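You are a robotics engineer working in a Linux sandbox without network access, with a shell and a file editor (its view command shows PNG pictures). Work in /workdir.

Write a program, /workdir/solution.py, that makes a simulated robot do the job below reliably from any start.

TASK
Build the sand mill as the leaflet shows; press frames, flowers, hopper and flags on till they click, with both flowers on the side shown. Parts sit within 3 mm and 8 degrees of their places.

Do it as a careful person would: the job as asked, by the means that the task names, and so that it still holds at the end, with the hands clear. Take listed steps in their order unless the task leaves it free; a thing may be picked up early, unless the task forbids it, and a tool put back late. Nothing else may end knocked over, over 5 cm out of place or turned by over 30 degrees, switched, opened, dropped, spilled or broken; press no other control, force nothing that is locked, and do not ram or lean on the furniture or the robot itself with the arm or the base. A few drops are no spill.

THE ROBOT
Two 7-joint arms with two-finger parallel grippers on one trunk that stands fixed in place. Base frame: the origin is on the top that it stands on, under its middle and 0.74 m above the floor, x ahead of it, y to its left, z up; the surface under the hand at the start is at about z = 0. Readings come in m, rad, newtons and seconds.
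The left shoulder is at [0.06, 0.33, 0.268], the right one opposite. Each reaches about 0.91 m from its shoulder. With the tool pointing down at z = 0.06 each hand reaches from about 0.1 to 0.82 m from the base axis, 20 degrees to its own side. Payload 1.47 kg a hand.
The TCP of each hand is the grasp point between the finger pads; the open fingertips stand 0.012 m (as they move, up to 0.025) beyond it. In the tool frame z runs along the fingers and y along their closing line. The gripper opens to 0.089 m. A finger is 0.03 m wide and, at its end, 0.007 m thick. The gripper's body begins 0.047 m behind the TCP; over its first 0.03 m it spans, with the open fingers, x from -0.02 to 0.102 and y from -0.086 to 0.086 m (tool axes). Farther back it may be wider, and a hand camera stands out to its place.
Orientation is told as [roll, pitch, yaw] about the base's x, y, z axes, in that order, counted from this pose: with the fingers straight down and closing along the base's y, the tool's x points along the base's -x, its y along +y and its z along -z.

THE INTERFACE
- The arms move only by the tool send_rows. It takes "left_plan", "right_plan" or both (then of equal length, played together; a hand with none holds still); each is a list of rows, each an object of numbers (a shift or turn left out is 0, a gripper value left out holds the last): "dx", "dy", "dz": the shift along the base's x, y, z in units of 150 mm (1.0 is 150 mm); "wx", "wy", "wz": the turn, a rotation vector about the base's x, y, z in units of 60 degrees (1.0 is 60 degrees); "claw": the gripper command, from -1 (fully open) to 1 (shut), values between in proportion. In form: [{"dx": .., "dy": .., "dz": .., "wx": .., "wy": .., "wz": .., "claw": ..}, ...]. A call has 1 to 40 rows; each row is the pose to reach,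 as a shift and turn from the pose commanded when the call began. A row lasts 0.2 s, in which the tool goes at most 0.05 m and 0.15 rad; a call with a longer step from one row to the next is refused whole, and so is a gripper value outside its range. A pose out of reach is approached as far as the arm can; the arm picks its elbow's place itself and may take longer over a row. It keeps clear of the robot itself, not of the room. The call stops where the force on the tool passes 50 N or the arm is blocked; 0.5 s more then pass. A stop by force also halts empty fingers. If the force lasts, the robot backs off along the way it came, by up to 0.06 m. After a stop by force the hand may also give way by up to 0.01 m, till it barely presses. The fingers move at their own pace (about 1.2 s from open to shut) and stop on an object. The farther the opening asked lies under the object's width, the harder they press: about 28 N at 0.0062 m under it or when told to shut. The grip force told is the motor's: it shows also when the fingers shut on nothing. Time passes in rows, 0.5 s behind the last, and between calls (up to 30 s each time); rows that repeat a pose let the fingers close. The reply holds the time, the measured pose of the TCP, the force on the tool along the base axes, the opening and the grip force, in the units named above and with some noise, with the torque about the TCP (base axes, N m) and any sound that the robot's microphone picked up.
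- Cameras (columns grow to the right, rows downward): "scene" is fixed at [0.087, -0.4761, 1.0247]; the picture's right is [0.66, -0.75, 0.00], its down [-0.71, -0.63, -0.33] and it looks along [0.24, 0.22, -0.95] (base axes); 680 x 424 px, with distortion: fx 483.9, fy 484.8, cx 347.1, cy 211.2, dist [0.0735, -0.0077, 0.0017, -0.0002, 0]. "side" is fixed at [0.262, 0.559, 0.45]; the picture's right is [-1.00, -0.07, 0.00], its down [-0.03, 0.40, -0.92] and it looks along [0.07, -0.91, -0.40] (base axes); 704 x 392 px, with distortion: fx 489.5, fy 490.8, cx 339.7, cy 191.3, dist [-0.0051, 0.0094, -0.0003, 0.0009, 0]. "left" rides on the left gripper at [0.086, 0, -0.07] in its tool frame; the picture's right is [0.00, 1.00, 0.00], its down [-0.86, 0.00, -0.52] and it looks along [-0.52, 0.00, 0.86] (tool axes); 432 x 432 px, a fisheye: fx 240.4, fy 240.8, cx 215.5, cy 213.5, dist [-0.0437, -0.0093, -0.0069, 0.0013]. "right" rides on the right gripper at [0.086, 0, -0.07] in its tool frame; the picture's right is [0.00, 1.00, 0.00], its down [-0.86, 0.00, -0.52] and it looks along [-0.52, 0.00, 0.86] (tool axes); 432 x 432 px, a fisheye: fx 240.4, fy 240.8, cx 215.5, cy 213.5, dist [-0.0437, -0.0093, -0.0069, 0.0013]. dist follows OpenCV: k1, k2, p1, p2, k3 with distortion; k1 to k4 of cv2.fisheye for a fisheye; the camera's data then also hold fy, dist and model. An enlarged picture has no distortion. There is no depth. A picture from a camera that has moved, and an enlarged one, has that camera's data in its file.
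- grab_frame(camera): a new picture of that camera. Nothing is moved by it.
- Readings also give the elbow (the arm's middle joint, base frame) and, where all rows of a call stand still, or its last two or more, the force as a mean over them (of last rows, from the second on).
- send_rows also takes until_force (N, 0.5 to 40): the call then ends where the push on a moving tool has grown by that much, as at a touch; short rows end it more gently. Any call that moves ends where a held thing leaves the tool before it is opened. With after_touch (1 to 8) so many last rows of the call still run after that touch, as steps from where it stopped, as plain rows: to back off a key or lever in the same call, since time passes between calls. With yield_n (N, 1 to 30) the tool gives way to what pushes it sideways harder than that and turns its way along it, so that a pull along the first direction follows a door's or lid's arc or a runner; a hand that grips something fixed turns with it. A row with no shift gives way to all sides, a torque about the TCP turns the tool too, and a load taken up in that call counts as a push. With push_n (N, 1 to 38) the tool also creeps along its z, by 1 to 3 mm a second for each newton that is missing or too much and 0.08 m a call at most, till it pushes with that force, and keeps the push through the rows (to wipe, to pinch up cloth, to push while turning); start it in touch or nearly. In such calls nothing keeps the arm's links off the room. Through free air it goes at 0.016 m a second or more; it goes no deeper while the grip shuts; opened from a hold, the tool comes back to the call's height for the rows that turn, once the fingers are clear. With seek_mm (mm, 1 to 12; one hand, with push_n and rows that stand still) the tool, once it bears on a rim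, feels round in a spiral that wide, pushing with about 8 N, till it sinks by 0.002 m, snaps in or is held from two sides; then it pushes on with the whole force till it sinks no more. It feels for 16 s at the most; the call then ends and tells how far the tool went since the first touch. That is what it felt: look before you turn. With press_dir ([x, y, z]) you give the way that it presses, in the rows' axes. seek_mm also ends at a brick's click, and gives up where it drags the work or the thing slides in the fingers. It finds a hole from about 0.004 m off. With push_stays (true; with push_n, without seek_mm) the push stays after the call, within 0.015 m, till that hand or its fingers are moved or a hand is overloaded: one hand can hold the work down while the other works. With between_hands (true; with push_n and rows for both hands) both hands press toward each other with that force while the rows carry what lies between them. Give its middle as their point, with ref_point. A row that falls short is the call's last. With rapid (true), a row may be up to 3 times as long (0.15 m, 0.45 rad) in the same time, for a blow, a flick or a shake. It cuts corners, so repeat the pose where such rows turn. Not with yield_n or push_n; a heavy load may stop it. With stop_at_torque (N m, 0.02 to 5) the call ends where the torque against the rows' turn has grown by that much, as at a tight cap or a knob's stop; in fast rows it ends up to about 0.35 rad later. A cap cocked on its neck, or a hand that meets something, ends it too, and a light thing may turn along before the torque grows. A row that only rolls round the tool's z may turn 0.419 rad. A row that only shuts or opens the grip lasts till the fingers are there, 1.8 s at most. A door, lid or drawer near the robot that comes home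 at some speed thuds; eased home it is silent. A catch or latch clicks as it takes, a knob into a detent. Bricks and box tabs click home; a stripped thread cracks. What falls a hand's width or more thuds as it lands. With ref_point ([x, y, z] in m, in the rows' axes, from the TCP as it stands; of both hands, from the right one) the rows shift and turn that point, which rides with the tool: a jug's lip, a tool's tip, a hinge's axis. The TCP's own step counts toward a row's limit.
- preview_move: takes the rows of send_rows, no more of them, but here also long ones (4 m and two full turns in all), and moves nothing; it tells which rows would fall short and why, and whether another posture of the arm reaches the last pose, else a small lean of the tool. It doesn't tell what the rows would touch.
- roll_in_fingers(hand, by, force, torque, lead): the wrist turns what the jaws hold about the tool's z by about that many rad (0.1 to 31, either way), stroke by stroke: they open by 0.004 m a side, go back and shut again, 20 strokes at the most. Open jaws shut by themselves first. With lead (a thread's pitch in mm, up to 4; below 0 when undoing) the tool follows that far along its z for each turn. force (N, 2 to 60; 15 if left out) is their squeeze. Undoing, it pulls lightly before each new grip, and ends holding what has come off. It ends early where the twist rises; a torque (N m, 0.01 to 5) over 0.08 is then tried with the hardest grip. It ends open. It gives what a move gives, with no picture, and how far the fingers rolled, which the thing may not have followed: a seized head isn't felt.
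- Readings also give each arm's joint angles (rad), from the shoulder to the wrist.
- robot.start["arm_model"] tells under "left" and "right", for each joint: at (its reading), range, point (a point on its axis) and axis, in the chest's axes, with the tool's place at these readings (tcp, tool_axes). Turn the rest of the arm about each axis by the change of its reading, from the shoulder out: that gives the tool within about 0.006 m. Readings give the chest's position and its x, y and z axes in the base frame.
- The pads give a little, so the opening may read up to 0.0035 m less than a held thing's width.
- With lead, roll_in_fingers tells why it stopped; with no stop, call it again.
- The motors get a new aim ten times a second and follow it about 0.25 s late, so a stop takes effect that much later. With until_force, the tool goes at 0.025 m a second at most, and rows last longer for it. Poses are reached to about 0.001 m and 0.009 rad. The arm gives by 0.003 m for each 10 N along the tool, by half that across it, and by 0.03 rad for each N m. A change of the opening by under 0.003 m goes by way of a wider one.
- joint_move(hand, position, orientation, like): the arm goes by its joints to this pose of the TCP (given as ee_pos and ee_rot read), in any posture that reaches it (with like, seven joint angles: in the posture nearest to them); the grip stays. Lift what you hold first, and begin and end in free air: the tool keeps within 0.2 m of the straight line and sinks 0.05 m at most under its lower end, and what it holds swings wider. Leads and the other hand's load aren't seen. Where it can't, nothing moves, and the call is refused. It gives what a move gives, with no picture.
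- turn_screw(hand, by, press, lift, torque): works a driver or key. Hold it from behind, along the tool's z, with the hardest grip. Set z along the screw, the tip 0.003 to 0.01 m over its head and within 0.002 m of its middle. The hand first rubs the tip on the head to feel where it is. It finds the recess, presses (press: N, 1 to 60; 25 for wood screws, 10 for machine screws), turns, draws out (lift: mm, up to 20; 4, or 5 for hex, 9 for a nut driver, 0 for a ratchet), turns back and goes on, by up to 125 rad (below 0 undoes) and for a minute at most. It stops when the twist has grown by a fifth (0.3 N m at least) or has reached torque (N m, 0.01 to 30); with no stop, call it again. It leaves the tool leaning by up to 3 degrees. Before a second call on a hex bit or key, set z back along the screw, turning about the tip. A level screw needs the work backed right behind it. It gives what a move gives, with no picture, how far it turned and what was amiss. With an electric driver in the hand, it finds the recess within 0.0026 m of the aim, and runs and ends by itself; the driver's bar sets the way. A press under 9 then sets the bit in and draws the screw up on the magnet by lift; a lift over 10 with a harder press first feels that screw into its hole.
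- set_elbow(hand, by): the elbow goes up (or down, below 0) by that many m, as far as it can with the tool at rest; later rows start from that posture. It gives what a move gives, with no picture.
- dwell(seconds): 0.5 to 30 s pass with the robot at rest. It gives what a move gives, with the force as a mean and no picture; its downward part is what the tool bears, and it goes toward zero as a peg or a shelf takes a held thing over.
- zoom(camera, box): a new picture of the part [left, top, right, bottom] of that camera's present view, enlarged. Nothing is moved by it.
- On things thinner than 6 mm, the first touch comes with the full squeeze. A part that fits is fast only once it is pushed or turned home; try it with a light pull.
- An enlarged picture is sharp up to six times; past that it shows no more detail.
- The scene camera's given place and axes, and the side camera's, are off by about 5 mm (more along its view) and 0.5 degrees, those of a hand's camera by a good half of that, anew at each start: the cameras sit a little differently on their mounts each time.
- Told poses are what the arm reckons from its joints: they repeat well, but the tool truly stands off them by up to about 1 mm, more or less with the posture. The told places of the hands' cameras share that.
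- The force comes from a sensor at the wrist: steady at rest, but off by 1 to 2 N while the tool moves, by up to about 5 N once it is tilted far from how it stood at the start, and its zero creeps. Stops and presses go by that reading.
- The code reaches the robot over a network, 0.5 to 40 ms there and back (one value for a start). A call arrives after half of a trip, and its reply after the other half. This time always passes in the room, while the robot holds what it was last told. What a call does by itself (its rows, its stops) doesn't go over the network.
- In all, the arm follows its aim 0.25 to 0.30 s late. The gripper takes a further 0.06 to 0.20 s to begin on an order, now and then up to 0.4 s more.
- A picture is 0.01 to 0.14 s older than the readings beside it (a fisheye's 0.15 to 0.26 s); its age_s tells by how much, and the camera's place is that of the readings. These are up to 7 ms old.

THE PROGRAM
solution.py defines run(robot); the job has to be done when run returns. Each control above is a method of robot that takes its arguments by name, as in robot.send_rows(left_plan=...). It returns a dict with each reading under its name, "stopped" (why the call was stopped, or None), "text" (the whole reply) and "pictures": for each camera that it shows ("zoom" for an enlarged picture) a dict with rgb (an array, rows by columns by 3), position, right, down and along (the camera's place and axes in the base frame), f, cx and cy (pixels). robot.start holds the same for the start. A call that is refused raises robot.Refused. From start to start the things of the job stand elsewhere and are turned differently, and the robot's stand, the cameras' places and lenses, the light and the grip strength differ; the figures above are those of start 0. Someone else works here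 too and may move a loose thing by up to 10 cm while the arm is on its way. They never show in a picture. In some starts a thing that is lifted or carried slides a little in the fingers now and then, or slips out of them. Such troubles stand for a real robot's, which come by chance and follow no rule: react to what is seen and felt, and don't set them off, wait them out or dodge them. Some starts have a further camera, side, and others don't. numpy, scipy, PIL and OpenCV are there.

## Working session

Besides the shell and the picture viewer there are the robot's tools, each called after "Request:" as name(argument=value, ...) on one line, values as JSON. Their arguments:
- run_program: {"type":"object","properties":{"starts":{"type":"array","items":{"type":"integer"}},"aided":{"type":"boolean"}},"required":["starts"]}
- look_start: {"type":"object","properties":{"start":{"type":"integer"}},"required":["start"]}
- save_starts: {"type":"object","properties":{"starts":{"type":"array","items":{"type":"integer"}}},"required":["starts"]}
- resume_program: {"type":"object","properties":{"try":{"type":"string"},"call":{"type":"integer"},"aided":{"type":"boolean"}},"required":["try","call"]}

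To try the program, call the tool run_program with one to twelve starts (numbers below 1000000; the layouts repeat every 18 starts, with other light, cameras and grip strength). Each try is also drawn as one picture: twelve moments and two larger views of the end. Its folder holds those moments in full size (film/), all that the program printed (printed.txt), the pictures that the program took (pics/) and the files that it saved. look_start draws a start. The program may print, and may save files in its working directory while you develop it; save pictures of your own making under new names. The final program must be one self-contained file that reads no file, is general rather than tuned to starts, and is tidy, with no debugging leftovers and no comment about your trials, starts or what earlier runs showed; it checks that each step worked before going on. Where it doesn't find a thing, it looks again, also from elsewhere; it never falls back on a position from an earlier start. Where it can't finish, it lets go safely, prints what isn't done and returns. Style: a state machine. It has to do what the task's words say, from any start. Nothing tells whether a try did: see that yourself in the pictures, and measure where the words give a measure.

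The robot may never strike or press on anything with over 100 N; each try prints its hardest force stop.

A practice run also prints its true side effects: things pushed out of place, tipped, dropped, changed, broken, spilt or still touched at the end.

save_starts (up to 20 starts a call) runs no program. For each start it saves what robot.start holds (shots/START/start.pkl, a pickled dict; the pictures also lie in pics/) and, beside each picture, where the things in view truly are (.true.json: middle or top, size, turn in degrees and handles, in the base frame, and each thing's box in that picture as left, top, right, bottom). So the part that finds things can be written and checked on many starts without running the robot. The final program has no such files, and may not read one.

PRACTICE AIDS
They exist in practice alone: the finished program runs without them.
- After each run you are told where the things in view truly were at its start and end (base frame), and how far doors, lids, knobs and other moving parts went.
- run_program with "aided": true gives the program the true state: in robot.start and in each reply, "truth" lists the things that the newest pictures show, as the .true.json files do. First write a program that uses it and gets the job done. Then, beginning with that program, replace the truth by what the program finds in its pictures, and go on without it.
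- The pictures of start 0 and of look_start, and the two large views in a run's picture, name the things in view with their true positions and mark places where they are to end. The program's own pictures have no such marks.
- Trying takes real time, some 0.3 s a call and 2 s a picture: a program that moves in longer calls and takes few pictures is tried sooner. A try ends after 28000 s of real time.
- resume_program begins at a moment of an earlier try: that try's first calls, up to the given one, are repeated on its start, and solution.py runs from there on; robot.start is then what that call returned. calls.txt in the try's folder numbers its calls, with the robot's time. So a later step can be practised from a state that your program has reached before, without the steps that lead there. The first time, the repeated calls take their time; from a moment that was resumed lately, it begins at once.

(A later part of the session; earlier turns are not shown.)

```bash
cd /workdir && ls && wc -l src/*.py x/dev.py
```

```text
a.png
a.txt
b.png
b.txt
lg.py
m0.jpg
m0.png
m1.png
m2.png
mont.py
o.sh
o2.sh
o3.sh
o4.sh
out.txt
p.prof
pics
runs
shots
solution.py
src
start0
t0.py
t1.py
x
   102 src/a_geom.py
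    96 src/b_mesh.py
   165 src/c_parts.py
   256 src/d_view.py
   200 src/e_arm.py
   200 src/f_hand.py
   233 src/g_find.py
   121 src/h_world.py
   171 src/i_move.py
   103 src/j_grasp.py
   326 src/k_plan.py
   199 src/l_look.py
   303 src/m_job.py
   103 x/dev.py
  2578 total
```

```bash
cd /workdir && cat src/m_job.py
```

```text
# ---------------------------------------------------------------------------
# The job
# ---------------------------------------------------------------------------

MOST_TROUBLES = 24
# A joint that comes open is heard, not seen. The lower a kind's number, the sooner it is suspected.
FIRMNESS = {TALL_FRAME: 0, SHORT_FRAME: 0.5, HOPPER: 1.2, FLAG: 1.6, FLOWER: 2.6}


class State(Enum):
    SURVEY = auto()
    PLAN = auto()
    PICK_UP = auto()
    HAND_OVER = auto()
    PUT_DOWN = auto()
    INSERT = auto()
    INSPECT = auto()
    RESEAT = auto()
    RECOVER = auto()
    FINISH = auto()


class Job:
    """The state machine. Each state's method does its step, checks it and returns the next state."""

    def __init__(self, robot):
        self.rig = Rig(robot)
        self.hands = self.rig.hands
        self.world = World([hand.first_view for hand in self.hands] + [View(robot.start["pictures"]["scene"], Camera())])
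        self.eyes = Eyes(self.rig, self.world)
        self.errand = None
        self.troubles = 0

    def run(self, state):
        while state:
            try:
                state = getattr(self, state.name.lower())()
            except Trouble as trouble:
                print(f"{state.name}: {trouble}")
                self.troubles += 1
                self.eyes.stale |= isinstance(trouble, Lost)
                state = State.RECOVER if self.troubles < MOST_TROUBLES else State.FINISH

    # Steps that the states share

    def open_joints(self):
        return max(0, sum(seat.filled and seat.clicks for seat in self.world.seats) - self.rig.clicks)

    def with_load(self):
        """The next state while a hand holds the errand's part."""
        if self.errand.failures > 2:
            self.errand.seat = None
        if self.errand.seat is None or self.errand.part.kind is BASE:
            return State.PUT_DOWN
        return State.HAND_OVER if self.errand.handed_over else State.INSERT

    def enter(self, hand, poses):
        """Go to the first of the poses, to work along the others."""
        path = reach(self.world, hand, poses)
        hand.exit = poses[0]
        return path

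    def leave(self, hand, step=10 * MM):
        hand.glide(hand.exit, step)
        hand.exit = None

    def close_on(self, hand, part, grasp):
        """Feel in to the grasp and shut the fingers on the part."""
        tool = part.pose @ grasp.tool
        hand.glide(backed(tool, 40 * MM))
        if hand.feel(tool, 4, 3 * MM) > 3 * MM:
            raise Trouble(f"the fingers met something on their way to the {part.kind.name}")
        hand.grip(0)
        if not grasp.closed_at(hand.width):
            hand.grip(grasp.opening)
            raise Trouble(f"the fingers did not close on the {part.kind.name}")
        hand.load, hand.hold = part, inv(hand.pose) @ part.pose

    def let_go(self, hand, opening, back=BACK):
        hand.grip(opening)
        hand.load, hand.exit = None, backed(hand.pose, back)
        hand.lift_off(opening)
        self.leave(hand)

    def back_up(self, hand, seat):
        """Set a hand's shut fingertips where they hold the mill against the push on a seat."""
        tool = Planner(self.world, self.hands, None).backing(hand, seat)
        hand.grip(0)
        self.enter(hand, [backed(tool), tool])
        hand.glide(backed(tool, 30 * MM))
        tool = self.eyes.inspect(hand, seat.bearers[0])[1] @ inv(self.world.site) @ tool
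        hand.glide(backed(tool, 6 * MM), 5 * MM)
        hand.glide(tool, 0.7 * MM)
        return hand

    def press(self, hand, seat, backer):
        """Press the held part into its seat without drifting, ever harder, till it clicks. Tells whether it did."""
        way, most = -self.world.way_out(seat), 16 if seat.kind is TALL_FRAME else 5
        sides = {hand: way, backer: -way} if seat.kind is FLOWER else {hand: way}
        self.rig.call("dwell", seconds=0.5)
        starts, zero, snaps, force, depth = {h: h.aim for h in sides}, hand.force, self.rig.snaps, 0.0, 0.0
        for _ in range(14):
            if self.rig.snaps > snaps or depth > 7 * MM or force > 0.85 * most:
                break
            load, onward = min(1.35 * force + 1.2, most - 1), way * (depth + 0.4 * MM)
            self.rig.step({h: h.bearing(moved(starts[h], onward * (h is hand)), side * load) for h, side in sides.items()})
            force, depth = max(0.0, (zero - hand.force) @ way), gap(starts[hand], hand.pose)[0] @ way
        if seat.kind is FLOWER:
            self.rig.step({h: h.pose for h in sides})
        return self.rig.snaps > snaps

    # The states

    def survey(self):
        self.eyes.survey()
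        world = self.world
        if any(hand.load for hand in self.hands):
            return self.with_load()
        if not world.mill:
            base = next(part for part in world.loose if part.kind is BASE)
            world.site = choose_site(world, self.hands, base)
            if world.site is base.pose:
                world.loose.remove(base)
                world.seats[0].filled = True
        return State.PLAN

    def plan(self):
        """Open joints are mended before the tools bar the way to the frames, and again at the end."""
        world = self.world
        if self.open_joints() and (not world.open_seats or world.open_seats[0].kind is RAKE):
            suspects = [seat for seat in world.seats if seat.filled and seat.clicks and seat.reseats + FIRMNESS[seat.kind] < 3.1]
            for seat in sorted(suspects, key=lambda seat: seat.reseats + FIRMNESS[seat.kind]):
                seat.reseats += 1
                self.errand = reseating_errand(world, self.hands, seat)
                if self.errand:
                    return State.RESEAT
        if not world.open_seats:
            return State.FINISH
        self.errand = next_errand(world, self.hands)
        return State.PICK_UP

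    def pick_up(self):
        part, hand, grasp = self.errand.part, self.errand.hand, self.errand.grasp
        planner = Planner(self.world, self.hands, part)
        tool, lift = part.pose @ grasp.tool, planner.lift()
        hand.grip(grasp.opening)
        self.enter(hand, [backed(tool), tool, moved(tool, lift)])
        planned = part.pose
        self.eyes.locate(hand, part)
        part.pose = part.kind.nearest_twin(part.pose, planned)
        grasp = min(grasp.twins(part), key=lambda twin: norm(gap(tool, part.pose @ twin.tool)[1]))
        if not planner.fits(part.pose @ grasp.tool, grasp, lift):
            raise Trouble(f"seen from close by, the {part.kind.name} needs another grasp")
        self.close_on(hand, part, grasp)
        self.world.loose.remove(part)
        hand.exit = moved(hand.aim, lift)
        hand.glide(moved(hand.aim, 25 * MM * EZ), 5 * MM)
        self.leave(hand, 20 * MM)
        return self.with_load()

    def hand_over(self):
        part, giver, taker = self.errand.part, self.errand.hand, self.errand.hand.other
        planner = Planner(self.world, self.hands, part)
        given = replace(self.errand.grasp, tool=inv(giver.hold))
        meeting = planner.meeting(giver, given, planner.takings(taker, self.errand.seat))
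        if not meeting:
            raise Trouble(f"the hands cannot meet with the {part.kind.name}")
        grasp, part.pose = meeting
        giving, taking = part.pose @ given.tool, part.pose @ grasp.tool
        taker.grip(grasp.opening)
        reach(self.world, giver, [giving, backed(giving, 1.5 * BACK)])
        self.enter(taker, [backed(taking, 1.5 * BACK)])
        taker.glide(backed(taking, 45 * MM))
        part.pose = self.eyes.offered(taker)
        self.close_on(taker, part, grasp)
        self.errand = replace(self.errand, hand=taker, grasp=grasp, handed_over=False)
        taker.exit = None
        self.let_go(giver, given.opening, 1.5 * BACK)
        return State.INSERT

    def put_down(self):
        part, hand, seat = self.errand.part, self.errand.hand, self.errand.seat
        grasp = replace(self.errand.grasp, tool=inv(hand.hold))
        part.pose = hand.pose @ hand.hold
        goal = self.world.site if seat else Planner(self.world, self.hands, part).spot(hand, grasp)
        if goal is None:
            raise Trouble(f"there is no place to put the {part.kind.name} down")
        tool = goal @ grasp.tool
        self.enter(hand, [moved(tool, HOVER * EZ), tool, backed(tool)])
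        hand.feel(moved(tool, -1 * MM * EZ), 3, 2 * MM)
        part.pose = laid_down(part.kind, hand.pose @ hand.hold)
        part.asides += 1
        self.world.loose.append(part)
        self.let_go(hand, grasp.opening)
        self.eyes.locate(hand, part)
        if seat:
            self.world.loose.remove(part)
            self.world.site, seat.filled = part.pose, True
        return State.PLAN

    def insert(self):
        world, hand, seat = self.world, self.errand.hand, self.errand.seat
        grasp = replace(self.errand.grasp, tool=inv(hand.hold))
        goal = Planner(world, self.hands, hand.load).placing(hand, self.errand.grasp, seat)[1]
        if goal is None:
            raise Trouble(f"the {hand.name} hand cannot get the {seat.kind.name} to its seat")
        site, way = world.site, world.way_out(seat)
        seat.local = inv(site) @ goal

        def tool(out):
            return moved(site @ seat.local, way * out) @ inv(hand.hold)

        path = self.enter(hand, [tool(seat.free + HOVER), tool(0), backed(tool(0))])
        pieces = [(seat.kind, moved(goal, way * seat.free))] + [world.seated(bearer).piece for bearer in seat.bearers[-2:]]
        self.eyes.watch(hand.other, pieces, hand.balls(path))
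        for out in (15 * MM, 4 * MM):
            hand.glide(tool(seat.free + out), 5 * MM)
            site = self.eyes.sight(hand, seat, site)
        backer = self.back_up(hand.other, seat) if seat.backed else None
        hand.glide(tool(seat.free + 2 * MM), 1 * MM)
        hand.exit = tool(seat.free + HOVER)
        if hand.feel(tool(seat.drop or 2 * MM)) > 1.5 * MM:
            raise Trouble(f"the {seat.kind.name} caught on its way in")
        if seat.clicks and not self.press(hand, seat, backer):
            raise Trouble(f"the {seat.kind.name} did not click")
        seat.filled = True
        self.let_go(hand, grasp.opening)
        if backer:
            self.leave(backer)
        return State.INSPECT

    def inspect(self):
        seat = self.errand.seat
        part, site = self.eyes.inspect(self.errand.hand, seat)
        off, angle = seat.kind.miss(part.pose, site @ seat.local)
        if seat.bearers[0].kind is BASE:
            self.world.site = laid_down(BASE, site)
        if off > 2.8 * MM or angle > 7 * DEG:
            self.world.loose.append(part)
            seat.filled = False
            raise Trouble(f"the {seat.kind.name} sits {off / MM:.1f} mm and {angle / DEG:.0f} degrees off")
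        return State.PLAN

    def reseat(self):
        """Draw a part a little way out of its seat and press it in again."""
        hand, grasp, seat = self.errand.hand, self.errand.grasp, self.errand.seat
        tool = self.errand.part.pose @ grasp.tool
        hand.grip(grasp.opening)
        self.enter(hand, [backed(tool), tool])
        hand.glide(backed(tool, 40 * MM))
        self.close_on(hand, self.eyes.inspect(hand, seat)[0], grasp)
        try:
            backer = self.back_up(hand.other, seat) if seat.backed else None
            hand.glide(moved(hand.aim, 2.5 * MM * self.world.way_out(seat)), 1 * MM)
            self.press(hand, seat, backer)
        finally:
            self.let_go(hand, grasp.opening)
        if backer:
            self.leave(backer)
        return State.INSPECT

    def recover(self):
        """Get the hands out, then try again, put the load down or look the table over."""
        for hand in self.hands:
            if hand.load and not self.errand.grasp.closed_at(hand.width):
                hand.load, self.eyes.stale = None, True
                hand.grip(self.errand.grasp.opening)
            if hand.exit is not None:
                hand.exit, way_out = None, hand.exit
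                hand.glide(way_out, 10 * MM)
        if self.errand:
            self.errand.part.setbacks += (self.errand,)
        if not any(hand.load for hand in self.hands):
            return State.SURVEY if self.eyes.stale else State.PLAN
        self.errand.failures += 1
        if self.errand.failures % 2 == 0 and self.eyes.stale:
            return State.SURVEY
        return self.with_load()

    def finish(self):
        """Lay down what is still held, take the hands clear and tell what is left undone."""
        for hand in self.hands:
            with contextlib.suppress(Trouble):
                if hand.exit is not None:
                    self.leave(hand)
                if hand.load:
                    self.errand.seat = None
                    self.put_down()
            with contextlib.suppress(Trouble):
                if hand.load:
                    hand.feel(moved(hand.aim, -hand.aim[2, 3] * EZ), step=5 * MM)
                    self.let_go(hand, hand.width + 10 * MM)
                if self.world.site is not None:
                    visit(self.world, hand, perches(self.world, hand))
        for seat in self.world.open_seats:
            print(f"Not done: the {seat.kind.name} is not in its place")
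        if self.open_joints():
            print(f"Not done: {self.open_joints()} of the joints did not click")
        return None


def run(robot):
    Job(robot).run(State.SURVEY)
```

```bash
cd /workdir && cat src/a_geom.py src/b_mesh.py src/c_parts.py
```

```text
import contextlib
import copy
import itertools
import math
import re
from dataclasses import dataclass, replace
from enum import Enum, auto

import cv2
import numpy as np
from scipy import ndimage
from scipy.sparse.csgraph import dijkstra
from scipy.spatial import ConvexHull, Delaunay, cKDTree
from scipy.spatial.transform import Rotation

# ---------------------------------------------------------------------------
# Poses: 4 x 4 matrices, metres and radians
# ---------------------------------------------------------------------------

MM = 0.001
DEG = math.pi / 180
EX, EY, EZ = np.eye(3)
TOOL_DOWN = np.diag([-1.0, 1.0, -1.0, 1.0])
RANDOM = np.random.default_rng(0)


def norm(v):
    return float(np.linalg.norm(v))


def unit(v):
    v = np.asarray(v, float)
    return v / (np.linalg.norm(v, axis=-1, keepdims=True) + 1e-15)


def pose(place=(0, 0, 0), axes=None):
    T = np.eye(4)
    T[:3, 3] = place
    if axes is not None:
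        T[:3, :3] = axes
    return T


def shift(x=0.0, y=0.0, z=0.0):
    return pose((x, y, z))


def turn(vector, about=(0, 0, 0)):
    """The turn by a rotation vector about a point."""
    R = cv2.Rodrigues(np.asarray(vector, float))[0]
    return pose(about - R @ about, R)


def inv(T):
    return pose(-T[:3, :3].T @ T[:3, 3], T[:3, :3].T)


def apply(T, points):
    return np.asarray(points) @ T[:3, :3].T + T[:3, 3]


def rotvec(T):
    return Rotation.from_matrix(T[..., :3, :3]).as_rotvec()


def gap(A, B):
    """Shift and rotation vector that lead from pose A to pose B."""
    return B[:3, 3] - A[:3, 3], rotvec(B[:3, :3] @ A[:3, :3].T)


def moved(T, by=(0, 0, 0), vector=(0, 0, 0)):
    """T shifted, and turned about its own origin, in the outer axes."""
    return pose(T[:3, 3] + by, turn(vector)[:3, :3] @ T[:3, :3])


def line(A, B, step, angle):
    """Even steps from pose A (left out) to pose B."""
    by, vector = gap(A, B)
    n = max(1, math.ceil(max(norm(by) / step, norm(vector) / angle)))
    return [moved(A, by * i / n, vector * i / n) for i in range(1, n + 1)]


def swing(a, b):
    """The shortest rotation vector that takes direction a to direction b."""
    axis = np.cross(a, b)
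    if norm(axis) < 1e-9:
        axis = 1e-9 * unit(np.cross(a, EX if abs(a[0]) < 0.9 else EY))
    return unit(axis) * math.atan2(norm(axis), np.dot(a, b))


def lattice(*axes):
    return np.stack(np.meshgrid(*axes, indexing="ij"), -1)


def heading(v):
    return math.atan2(v[1], v[0])


def wrap(angle):
    return (angle + math.pi) % (2 * math.pi) - math.pi


# ---------------------------------------------------------------------------
# Meshes: triangles that hide things, and edges that pictures are matched to
# ---------------------------------------------------------------------------

@dataclass
class Mesh:
    triangles: np.ndarray   # n x 3 corners
    edges: np.ndarray       # n x (two ends, the normals of the two faces)

    def __add__(self, other):
        return Mesh(np.concatenate([self.triangles, other.triangles]),
                    np.concatenate([self.edges, other.edges]))

    def at(self, T):
        ends, normals = apply(T, self.edges[:, :2]), self.edges[:, 2:] @ T[:3, :3].T
        return Mesh(apply(T, self.triangles), np.concatenate([ends, normals], 1))

    def edgeless(self):
        return Mesh(self.triangles, self.edges[:0])

    def copies(self, xs, ys=(0,)):
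        return sum((self.at(shift(x, y)) for x in xs for y in ys), NOTHING)


NOTHING = Mesh(np.zeros((0, 3, 3)), np.zeros((0, 4, 3)))


def circle(r, n=24):
    a = np.arange(n) * 2 * math.pi / n
    return r * np.c_[np.cos(a), np.sin(a)]


def oblong(x, y, r=0.0):
    """Outline with half sides x and y and corners of radius r."""
    arcs = np.linspace(0, math.pi / 2, 6) if r else [0]
    return np.array([[sx * (x - r) + r * math.cos(a + k * math.pi / 2),
                      sy * (y - r) + r * math.sin(a + k * math.pi / 2)]
                     for k, (sx, sy) in enumerate([(1, 1), (-1, 1), (-1, -1), (1, -1)]) for a in arcs])


def mirrored(half):
    return np.array(list(half) + [(-x, y) for x, y in reversed(half)], float)


def loft(levels):
    """The solid through outlines (counter-clockwise), each given with its height."""
    rings = np.array([np.c_[outline, np.full(len(outline), z)] for outline, z in levels])
    ahead = np.roll(rings, -1, 1)
    faces = unit(np.cross(ahead[1:] - rings[:-1], rings[1:] - ahead[:-1]))
    flat = np.broadcast_to(EZ, rings[:1].shape)
    around = np.stack([rings, ahead, np.concatenate([-flat, faces]), np.concatenate([faces, flat])], 2)
    along = np.stack([rings[:-1], rings[1:], np.roll(faces, 1, 1), faces], 2)
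    triangles = [np.stack([rings[:-1], ahead[:-1], ahead[1:]], 2).reshape(-1, 3, 3),
                 np.stack([rings[:-1], ahead[1:], rings[1:]], 2).reshape(-1, 3, 3)]
    for ring, order in ((rings[0], -1), (rings[-1], 1)):
        outline = ring[:, :2].astype(np.float32)
        triangles += [t[None, ::order] for t in ring[Delaunay(outline).simplices]
                      if cv2.pointPolygonTest(outline, tuple(t.mean(0)[:2]), False) > 0]
    return Mesh(np.concatenate(triangles), np.concatenate([around.reshape(-1, 4, 3), along.reshape(-1, 4, 3)]))


def prism(outline, low, high):
    return loft([(outline, low), (outline, high)])


def lathe(*profile, n=20):
    return loft([(circle(r, n), z) for r, z in profile])


def slab(outline, half):
    """A plate that stands in the xz plane."""
    return prism(np.asarray(outline, float), -half, half).at(turn(EX * 90 * DEG))


def hole(outline, z, facing=1):
    """The rim of a hole in a level face."""
    ring = np.c_[outline, np.full(len(outline), z)]
    normal = np.broadcast_to(facing * EZ, ring.shape)
    return Mesh(NOTHING.triangles, np.stack([ring, np.roll(ring, -1, 0), normal, 0 * normal], 1))


def hidden(points, eye, triangles, slack=0.6 * MM):
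    """Which of the points lie behind a triangle as seen from the eye."""
    a, b, c = np.moveaxis(triangles - eye, 1, 0)
    sides = np.stack([np.cross(b, a), np.cross(c, b), np.cross(a, c)])
    volume = (sides[0] * c).sum(1)
    sides, volume = sides[:, volume > 1e-13].astype(np.float32), volume[volume > 1e-13].astype(np.float32)
    rays = points - eye
    rays = (rays - slack * unit(rays)).astype(np.float32)
    out = np.zeros(len(points), bool)
    for i in range(0, len(points), 256):
        u, v, w = (rays[i:i + 256] @ side.T for side in sides)
        out[i:i + 256] = ((np.minimum(np.minimum(u, v), w) >= 0) & (u + v + w > volume)).any(1)
    return out


# ---------------------------------------------------------------------------
# The kit's parts, drawn in millimetres. Each part's origin is where it seats.
# ---------------------------------------------------------------------------

def in_metres(mesh):
    return Mesh(mesh.triangles * MM, mesh.edges * np.array([MM, MM, 1, 1])[:, None])


def base_mesh():
    wall = [(1.1, 0), (0, 10.5), (0.45, 11.55), (1.5, 12), (2.55, 11.55), (3, 10.5), (3.3, 5.5), (3.9, 4.4), (5, 4)]
    tray = loft([(oblong(80 - d, 57.5 - d, 12 - d), z) for d, z in wall])
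    slot = prism(oblong(9, 30), 4, 16) + hole(oblong(4.45, 20.45), 16)
    socket = prism(circle(9), 4, 28) + hole(circle(4.3), 28)
    return tray + slot.copies((-30, 30)) + socket.copies((-62, 62), (40,))


def frame_mesh(tenon, notch, top):
    outline = mirrored([(tenon, -10), (tenon, 0), (27.8, 0), (23.8, notch), (27.8, top),
                        (12, top), (3.8, notch + 11.5), (3.8, notch)])
    peg = lathe((2.95, top), (2.95, top + 5.6), (1.8, top + 7.2), n=12)
    return slab(outline, 3.85) + peg.copies((-21, 21))


def wheel_mesh(r):
    discs = prism(circle(r, 32), -19, -17) + prism(circle(r, 32), 17, 19)
    paddles = prism(circle(r - 2, 8), -17, 17).edgeless()
    short_end = lathe((2, -36), (3, -34.5), (3, -25), (6.5, -25), (6.5, -19), n=16)
    long_end = lathe((6.5, 19), (6.5, 25), (3, 25), (3, 45.5), (2, 47), n=16)
    return discs + paddles + short_end + long_end


def plate_mesh(collar, bore, opening, opening_x):
    mesh = prism(oblong(50, 29), 0, 12) + prism(circle(collar), 12, 16)
    for z, collar_z, facing in ((12, 16, 1), (0, 0, -1)):
        mesh += hole(circle(bore), collar_z, facing) + hole(opening, z, facing).copies((-opening_x, opening_x))
        mesh += hole(circle(3.65, 12), z, facing).copies((-30, 30), (-21, 21))
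    return mesh


def flower_mesh():
    petal = np.linspace(-90 * DEG, 90 * DEG, 9)[:-1]
    outline = np.array([[12.75 * math.cos(b) + 7.3 * math.cos(a + b), 12.75 * math.sin(b) + 7.3 * math.sin(a + b)]
                        for b in np.arange(6) * 60 * DEG for a in petal])
    return prism(circle(7.4), 0, 9) + prism(outline, 9, 14) + prism(circle(9), 14, 15) + hole(circle(6), 15)


def hopper_mesh():
    return lathe((6.8, 0), (7.8, 1.5), (7.8, 9), (13.4, 9), (29.1, 31.2), (29.1, 47), (26.6, 47),
                 (26.6, 35.2), (20.5, 35.2), (4.5, 9), n=32)


def sieve_mesh():
    return prism(circle(25, 32), 0, 3.5) + lathe((6.5, 3.5), (6.5, 26), (5.1, 28), n=16)


def flag_mesh():
    pole = lathe((2, -9), (3, -7.5), (3, 0), (5.6, 0), (5.6, 3), (3.4, 3), (3.4, 72), n=16)
    return pole + slab([(2, 48.5), (25, 58.5), (2, 68.5)], 0.7).at(turn(EZ * 90 * DEG))


def handle_mesh(length):
    """A tool's handle. Its foot is hidden whenever it stands."""
    return lathe((2.8, 0), (3.8, 1.5), (3.8, 18), n=16).edgeless() + lathe((3.8, 18), (3.8, length), n=16)


def spade_mesh():
    return handle_mesh(58.8) + slab(mirrored([(7.8, 58.8), (14.5, 64), (14.5, 87.5), (6, 98)]), 1.9)


def rake_mesh():
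    head = prism(oblong(15.9, 1.9), 59.7, 70.2) + prism(oblong(1.8, 1.9), 70.2, 88).copies(np.linspace(-14, 14, 4))
    return handle_mesh(59.7) + head


def spread(points, size):
    """Indices of the points thinned to one for each cube of that size."""
    return np.unique(np.round(points / size).astype(int), axis=0, return_index=True)[1]


class Kind:
    """One kind of part: its colour and shape, how many turns about z leave it alike (0: any)
    and which of its directions may point down when it lies or stands still."""

    def __init__(self, name, colour, mesh, folds, rests, count=1):
        self.name, self.colour, self.folds, self.count = name, colour, folds, count
        self.mesh = in_metres(mesh)
        edges = self.mesh.edges
        pieces = np.maximum(1, np.round(np.linalg.norm(edges[:, 1] - edges[:, 0], axis=1) / (1.8 * MM))).astype(int)
        share = np.concatenate([(np.arange(n) + 0.5) / n for n in pieces])[:, None]
        edges = np.repeat(edges, pieces, 0)
        self.edge_points = edges[:, 0] * (1 - share) + edges[:, 1] * share
        self.edge_ways = np.concatenate([unit(edges[:, 1:2] - edges[:, :1]), edges[:, 2:]], 1)
        skin = []
        for corners in self.mesh.triangles:
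            n = math.ceil(np.linalg.norm(corners - np.roll(corners, 1, 0), axis=1).max() / (2 * MM))
            i, j = np.triu_indices(n + 1)
            skin.append(np.c_[i, j - i, n - j] / n @ corners)
        skin = np.concatenate([self.mesh.triangles.reshape(-1, 3)] + skin)
        self.skin = skin[spread(skin, 3 * MM)]
        self.middle = (skin.min(0) + skin.max(0)) / 2
        self.radius = float(np.linalg.norm(skin - self.middle, axis=1).max())
        hull = ConvexHull(self.mesh.triangles.reshape(-1, 3))
        self.corners = hull.points[hull.vertices]
        self.twins = np.array([turn(EZ * a) for a in np.linspace(0, 2 * math.pi, folds or 24, endpoint=False)])
        self.rests = [turn(swing(unit(down), -EZ)) for down in rests]

    def nearest_twin(self, T, like):
        """Of the poses that look the same as T, the one turned most like another."""
        between = T[:3, :3].T @ like[:3, :3]
        angle = math.atan2(between[1, 0] - between[0, 1], between[0, 0] + between[1, 1])
        if self.folds:
            angle = round(angle * self.folds / (2 * math.pi)) * 2 * math.pi / self.folds
        return T @ turn(EZ * angle)

    def miss(self, T, goal):
        """By how far and by what angle a pose is off the goal."""
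        by, vector = gap(T, self.nearest_twin(goal, T))
        return norm(by), norm(vector)


BASE = Kind("base", "green", base_mesh(), 1, [-EZ])
TALL_FRAME = Kind("blue frame", "blue", frame_mesh(19.8, 36.6, 79.8), 2, [EY, -EZ], count=2)
SHORT_FRAME = Kind("teal frame", "teal", frame_mesh(10.8, 27.8, 61.8), 2, [EY, -EZ], count=2)
BIG_WHEEL = Kind("yellow wheel", "yellow", wheel_mesh(32), 0, [EY, (0, 1, -1.8), (0, 1, 1.1)])
SMALL_WHEEL = Kind("orange wheel", "orange", wheel_mesh(24), 0, [EY, (0, 1, -1.3), (0, 1, 0.8)])
FLOOR = Kind("floor", "white", plate_mesh(16, 13, oblong(4.5, 11.5), 30), 2, [-EZ, EZ, EY])
ROOF = Kind("roof", "purple", plate_mesh(12, 8.6, circle(3.5, 12), 42), 2, [-EZ, EZ, EY])
FLOWER = Kind("flower", "pink", flower_mesh(), 6, [-EZ, EZ, (0, 1, -1.3)], count=2)
HOPPER = Kind("hopper", "red", hopper_mesh(), 0, [-EZ, EZ, (0, 1, -0.72)])
SIEVE = Kind("sieve", "white", sieve_mesh(), 0, [-EZ, (0, 1, 0.82)])
FLAG = Kind("flag", "yellow", flag_mesh(), 1, [(1, 0.12, 0.03), (-1, 0.12, 0.03)], count=2)
SPADE = Kind("spade", "red", spade_mesh(), 2, [EY, -EZ])
RAKE = Kind("rake", "blue", rake_mesh(), 2, [EY, -EZ])
RACK = Kind("rack", "wood", prism(oblong(36, 98), 0, 16), 2, [-EZ])
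STAND = Kind("stand", "wood", prism(oblong(95, 52) - (45, 0), 0, 22) + prism(oblong(28, 28) + (60, 139), 0, 14), 1, [-EZ])
LEAFLET = Kind("leaflet", "white", prism(oblong(1, 210), 9, 307).at(turn(EY * 30 * DEG)), 1, [-EZ])
KIT = [BASE, ROOF, FLOOR, BIG_WHEEL, SMALL_WHEEL, HOPPER, TALL_FRAME, SHORT_FRAME, SIEVE, FLOWER, SPADE, RAKE, FLAG]
# Parts that stand upright in or on a holder, and how high their origin is there.
HELD_AT = {TALL_FRAME: 16 * MM, SHORT_FRAME: 16 * MM, SPADE: 4 * MM, RAKE: 4 * MM, FLOWER: 22 * MM}


@dataclass(eq=False)
class Part:
    kind: Kind
    pose: np.ndarray
    setbacks: tuple = ()   # the errands for it that went wrong
    asides: int = 0        # how often it has been set aside

    @property
    def piece(self):
        return self.kind, self.pose

    @property
    def skin(self):
        return apply(self.pose, self.kind.skin)

    @property
    def middle(self):
        return apply(self.pose, self.kind.middle)

    @property
    def in_holder(self):
        return self.pose[2, 2] > 0.85 and abs(self.pose[2, 3] - HELD_AT.get(self.kind, math.inf)) < 0.42 * self.kind.radius
```

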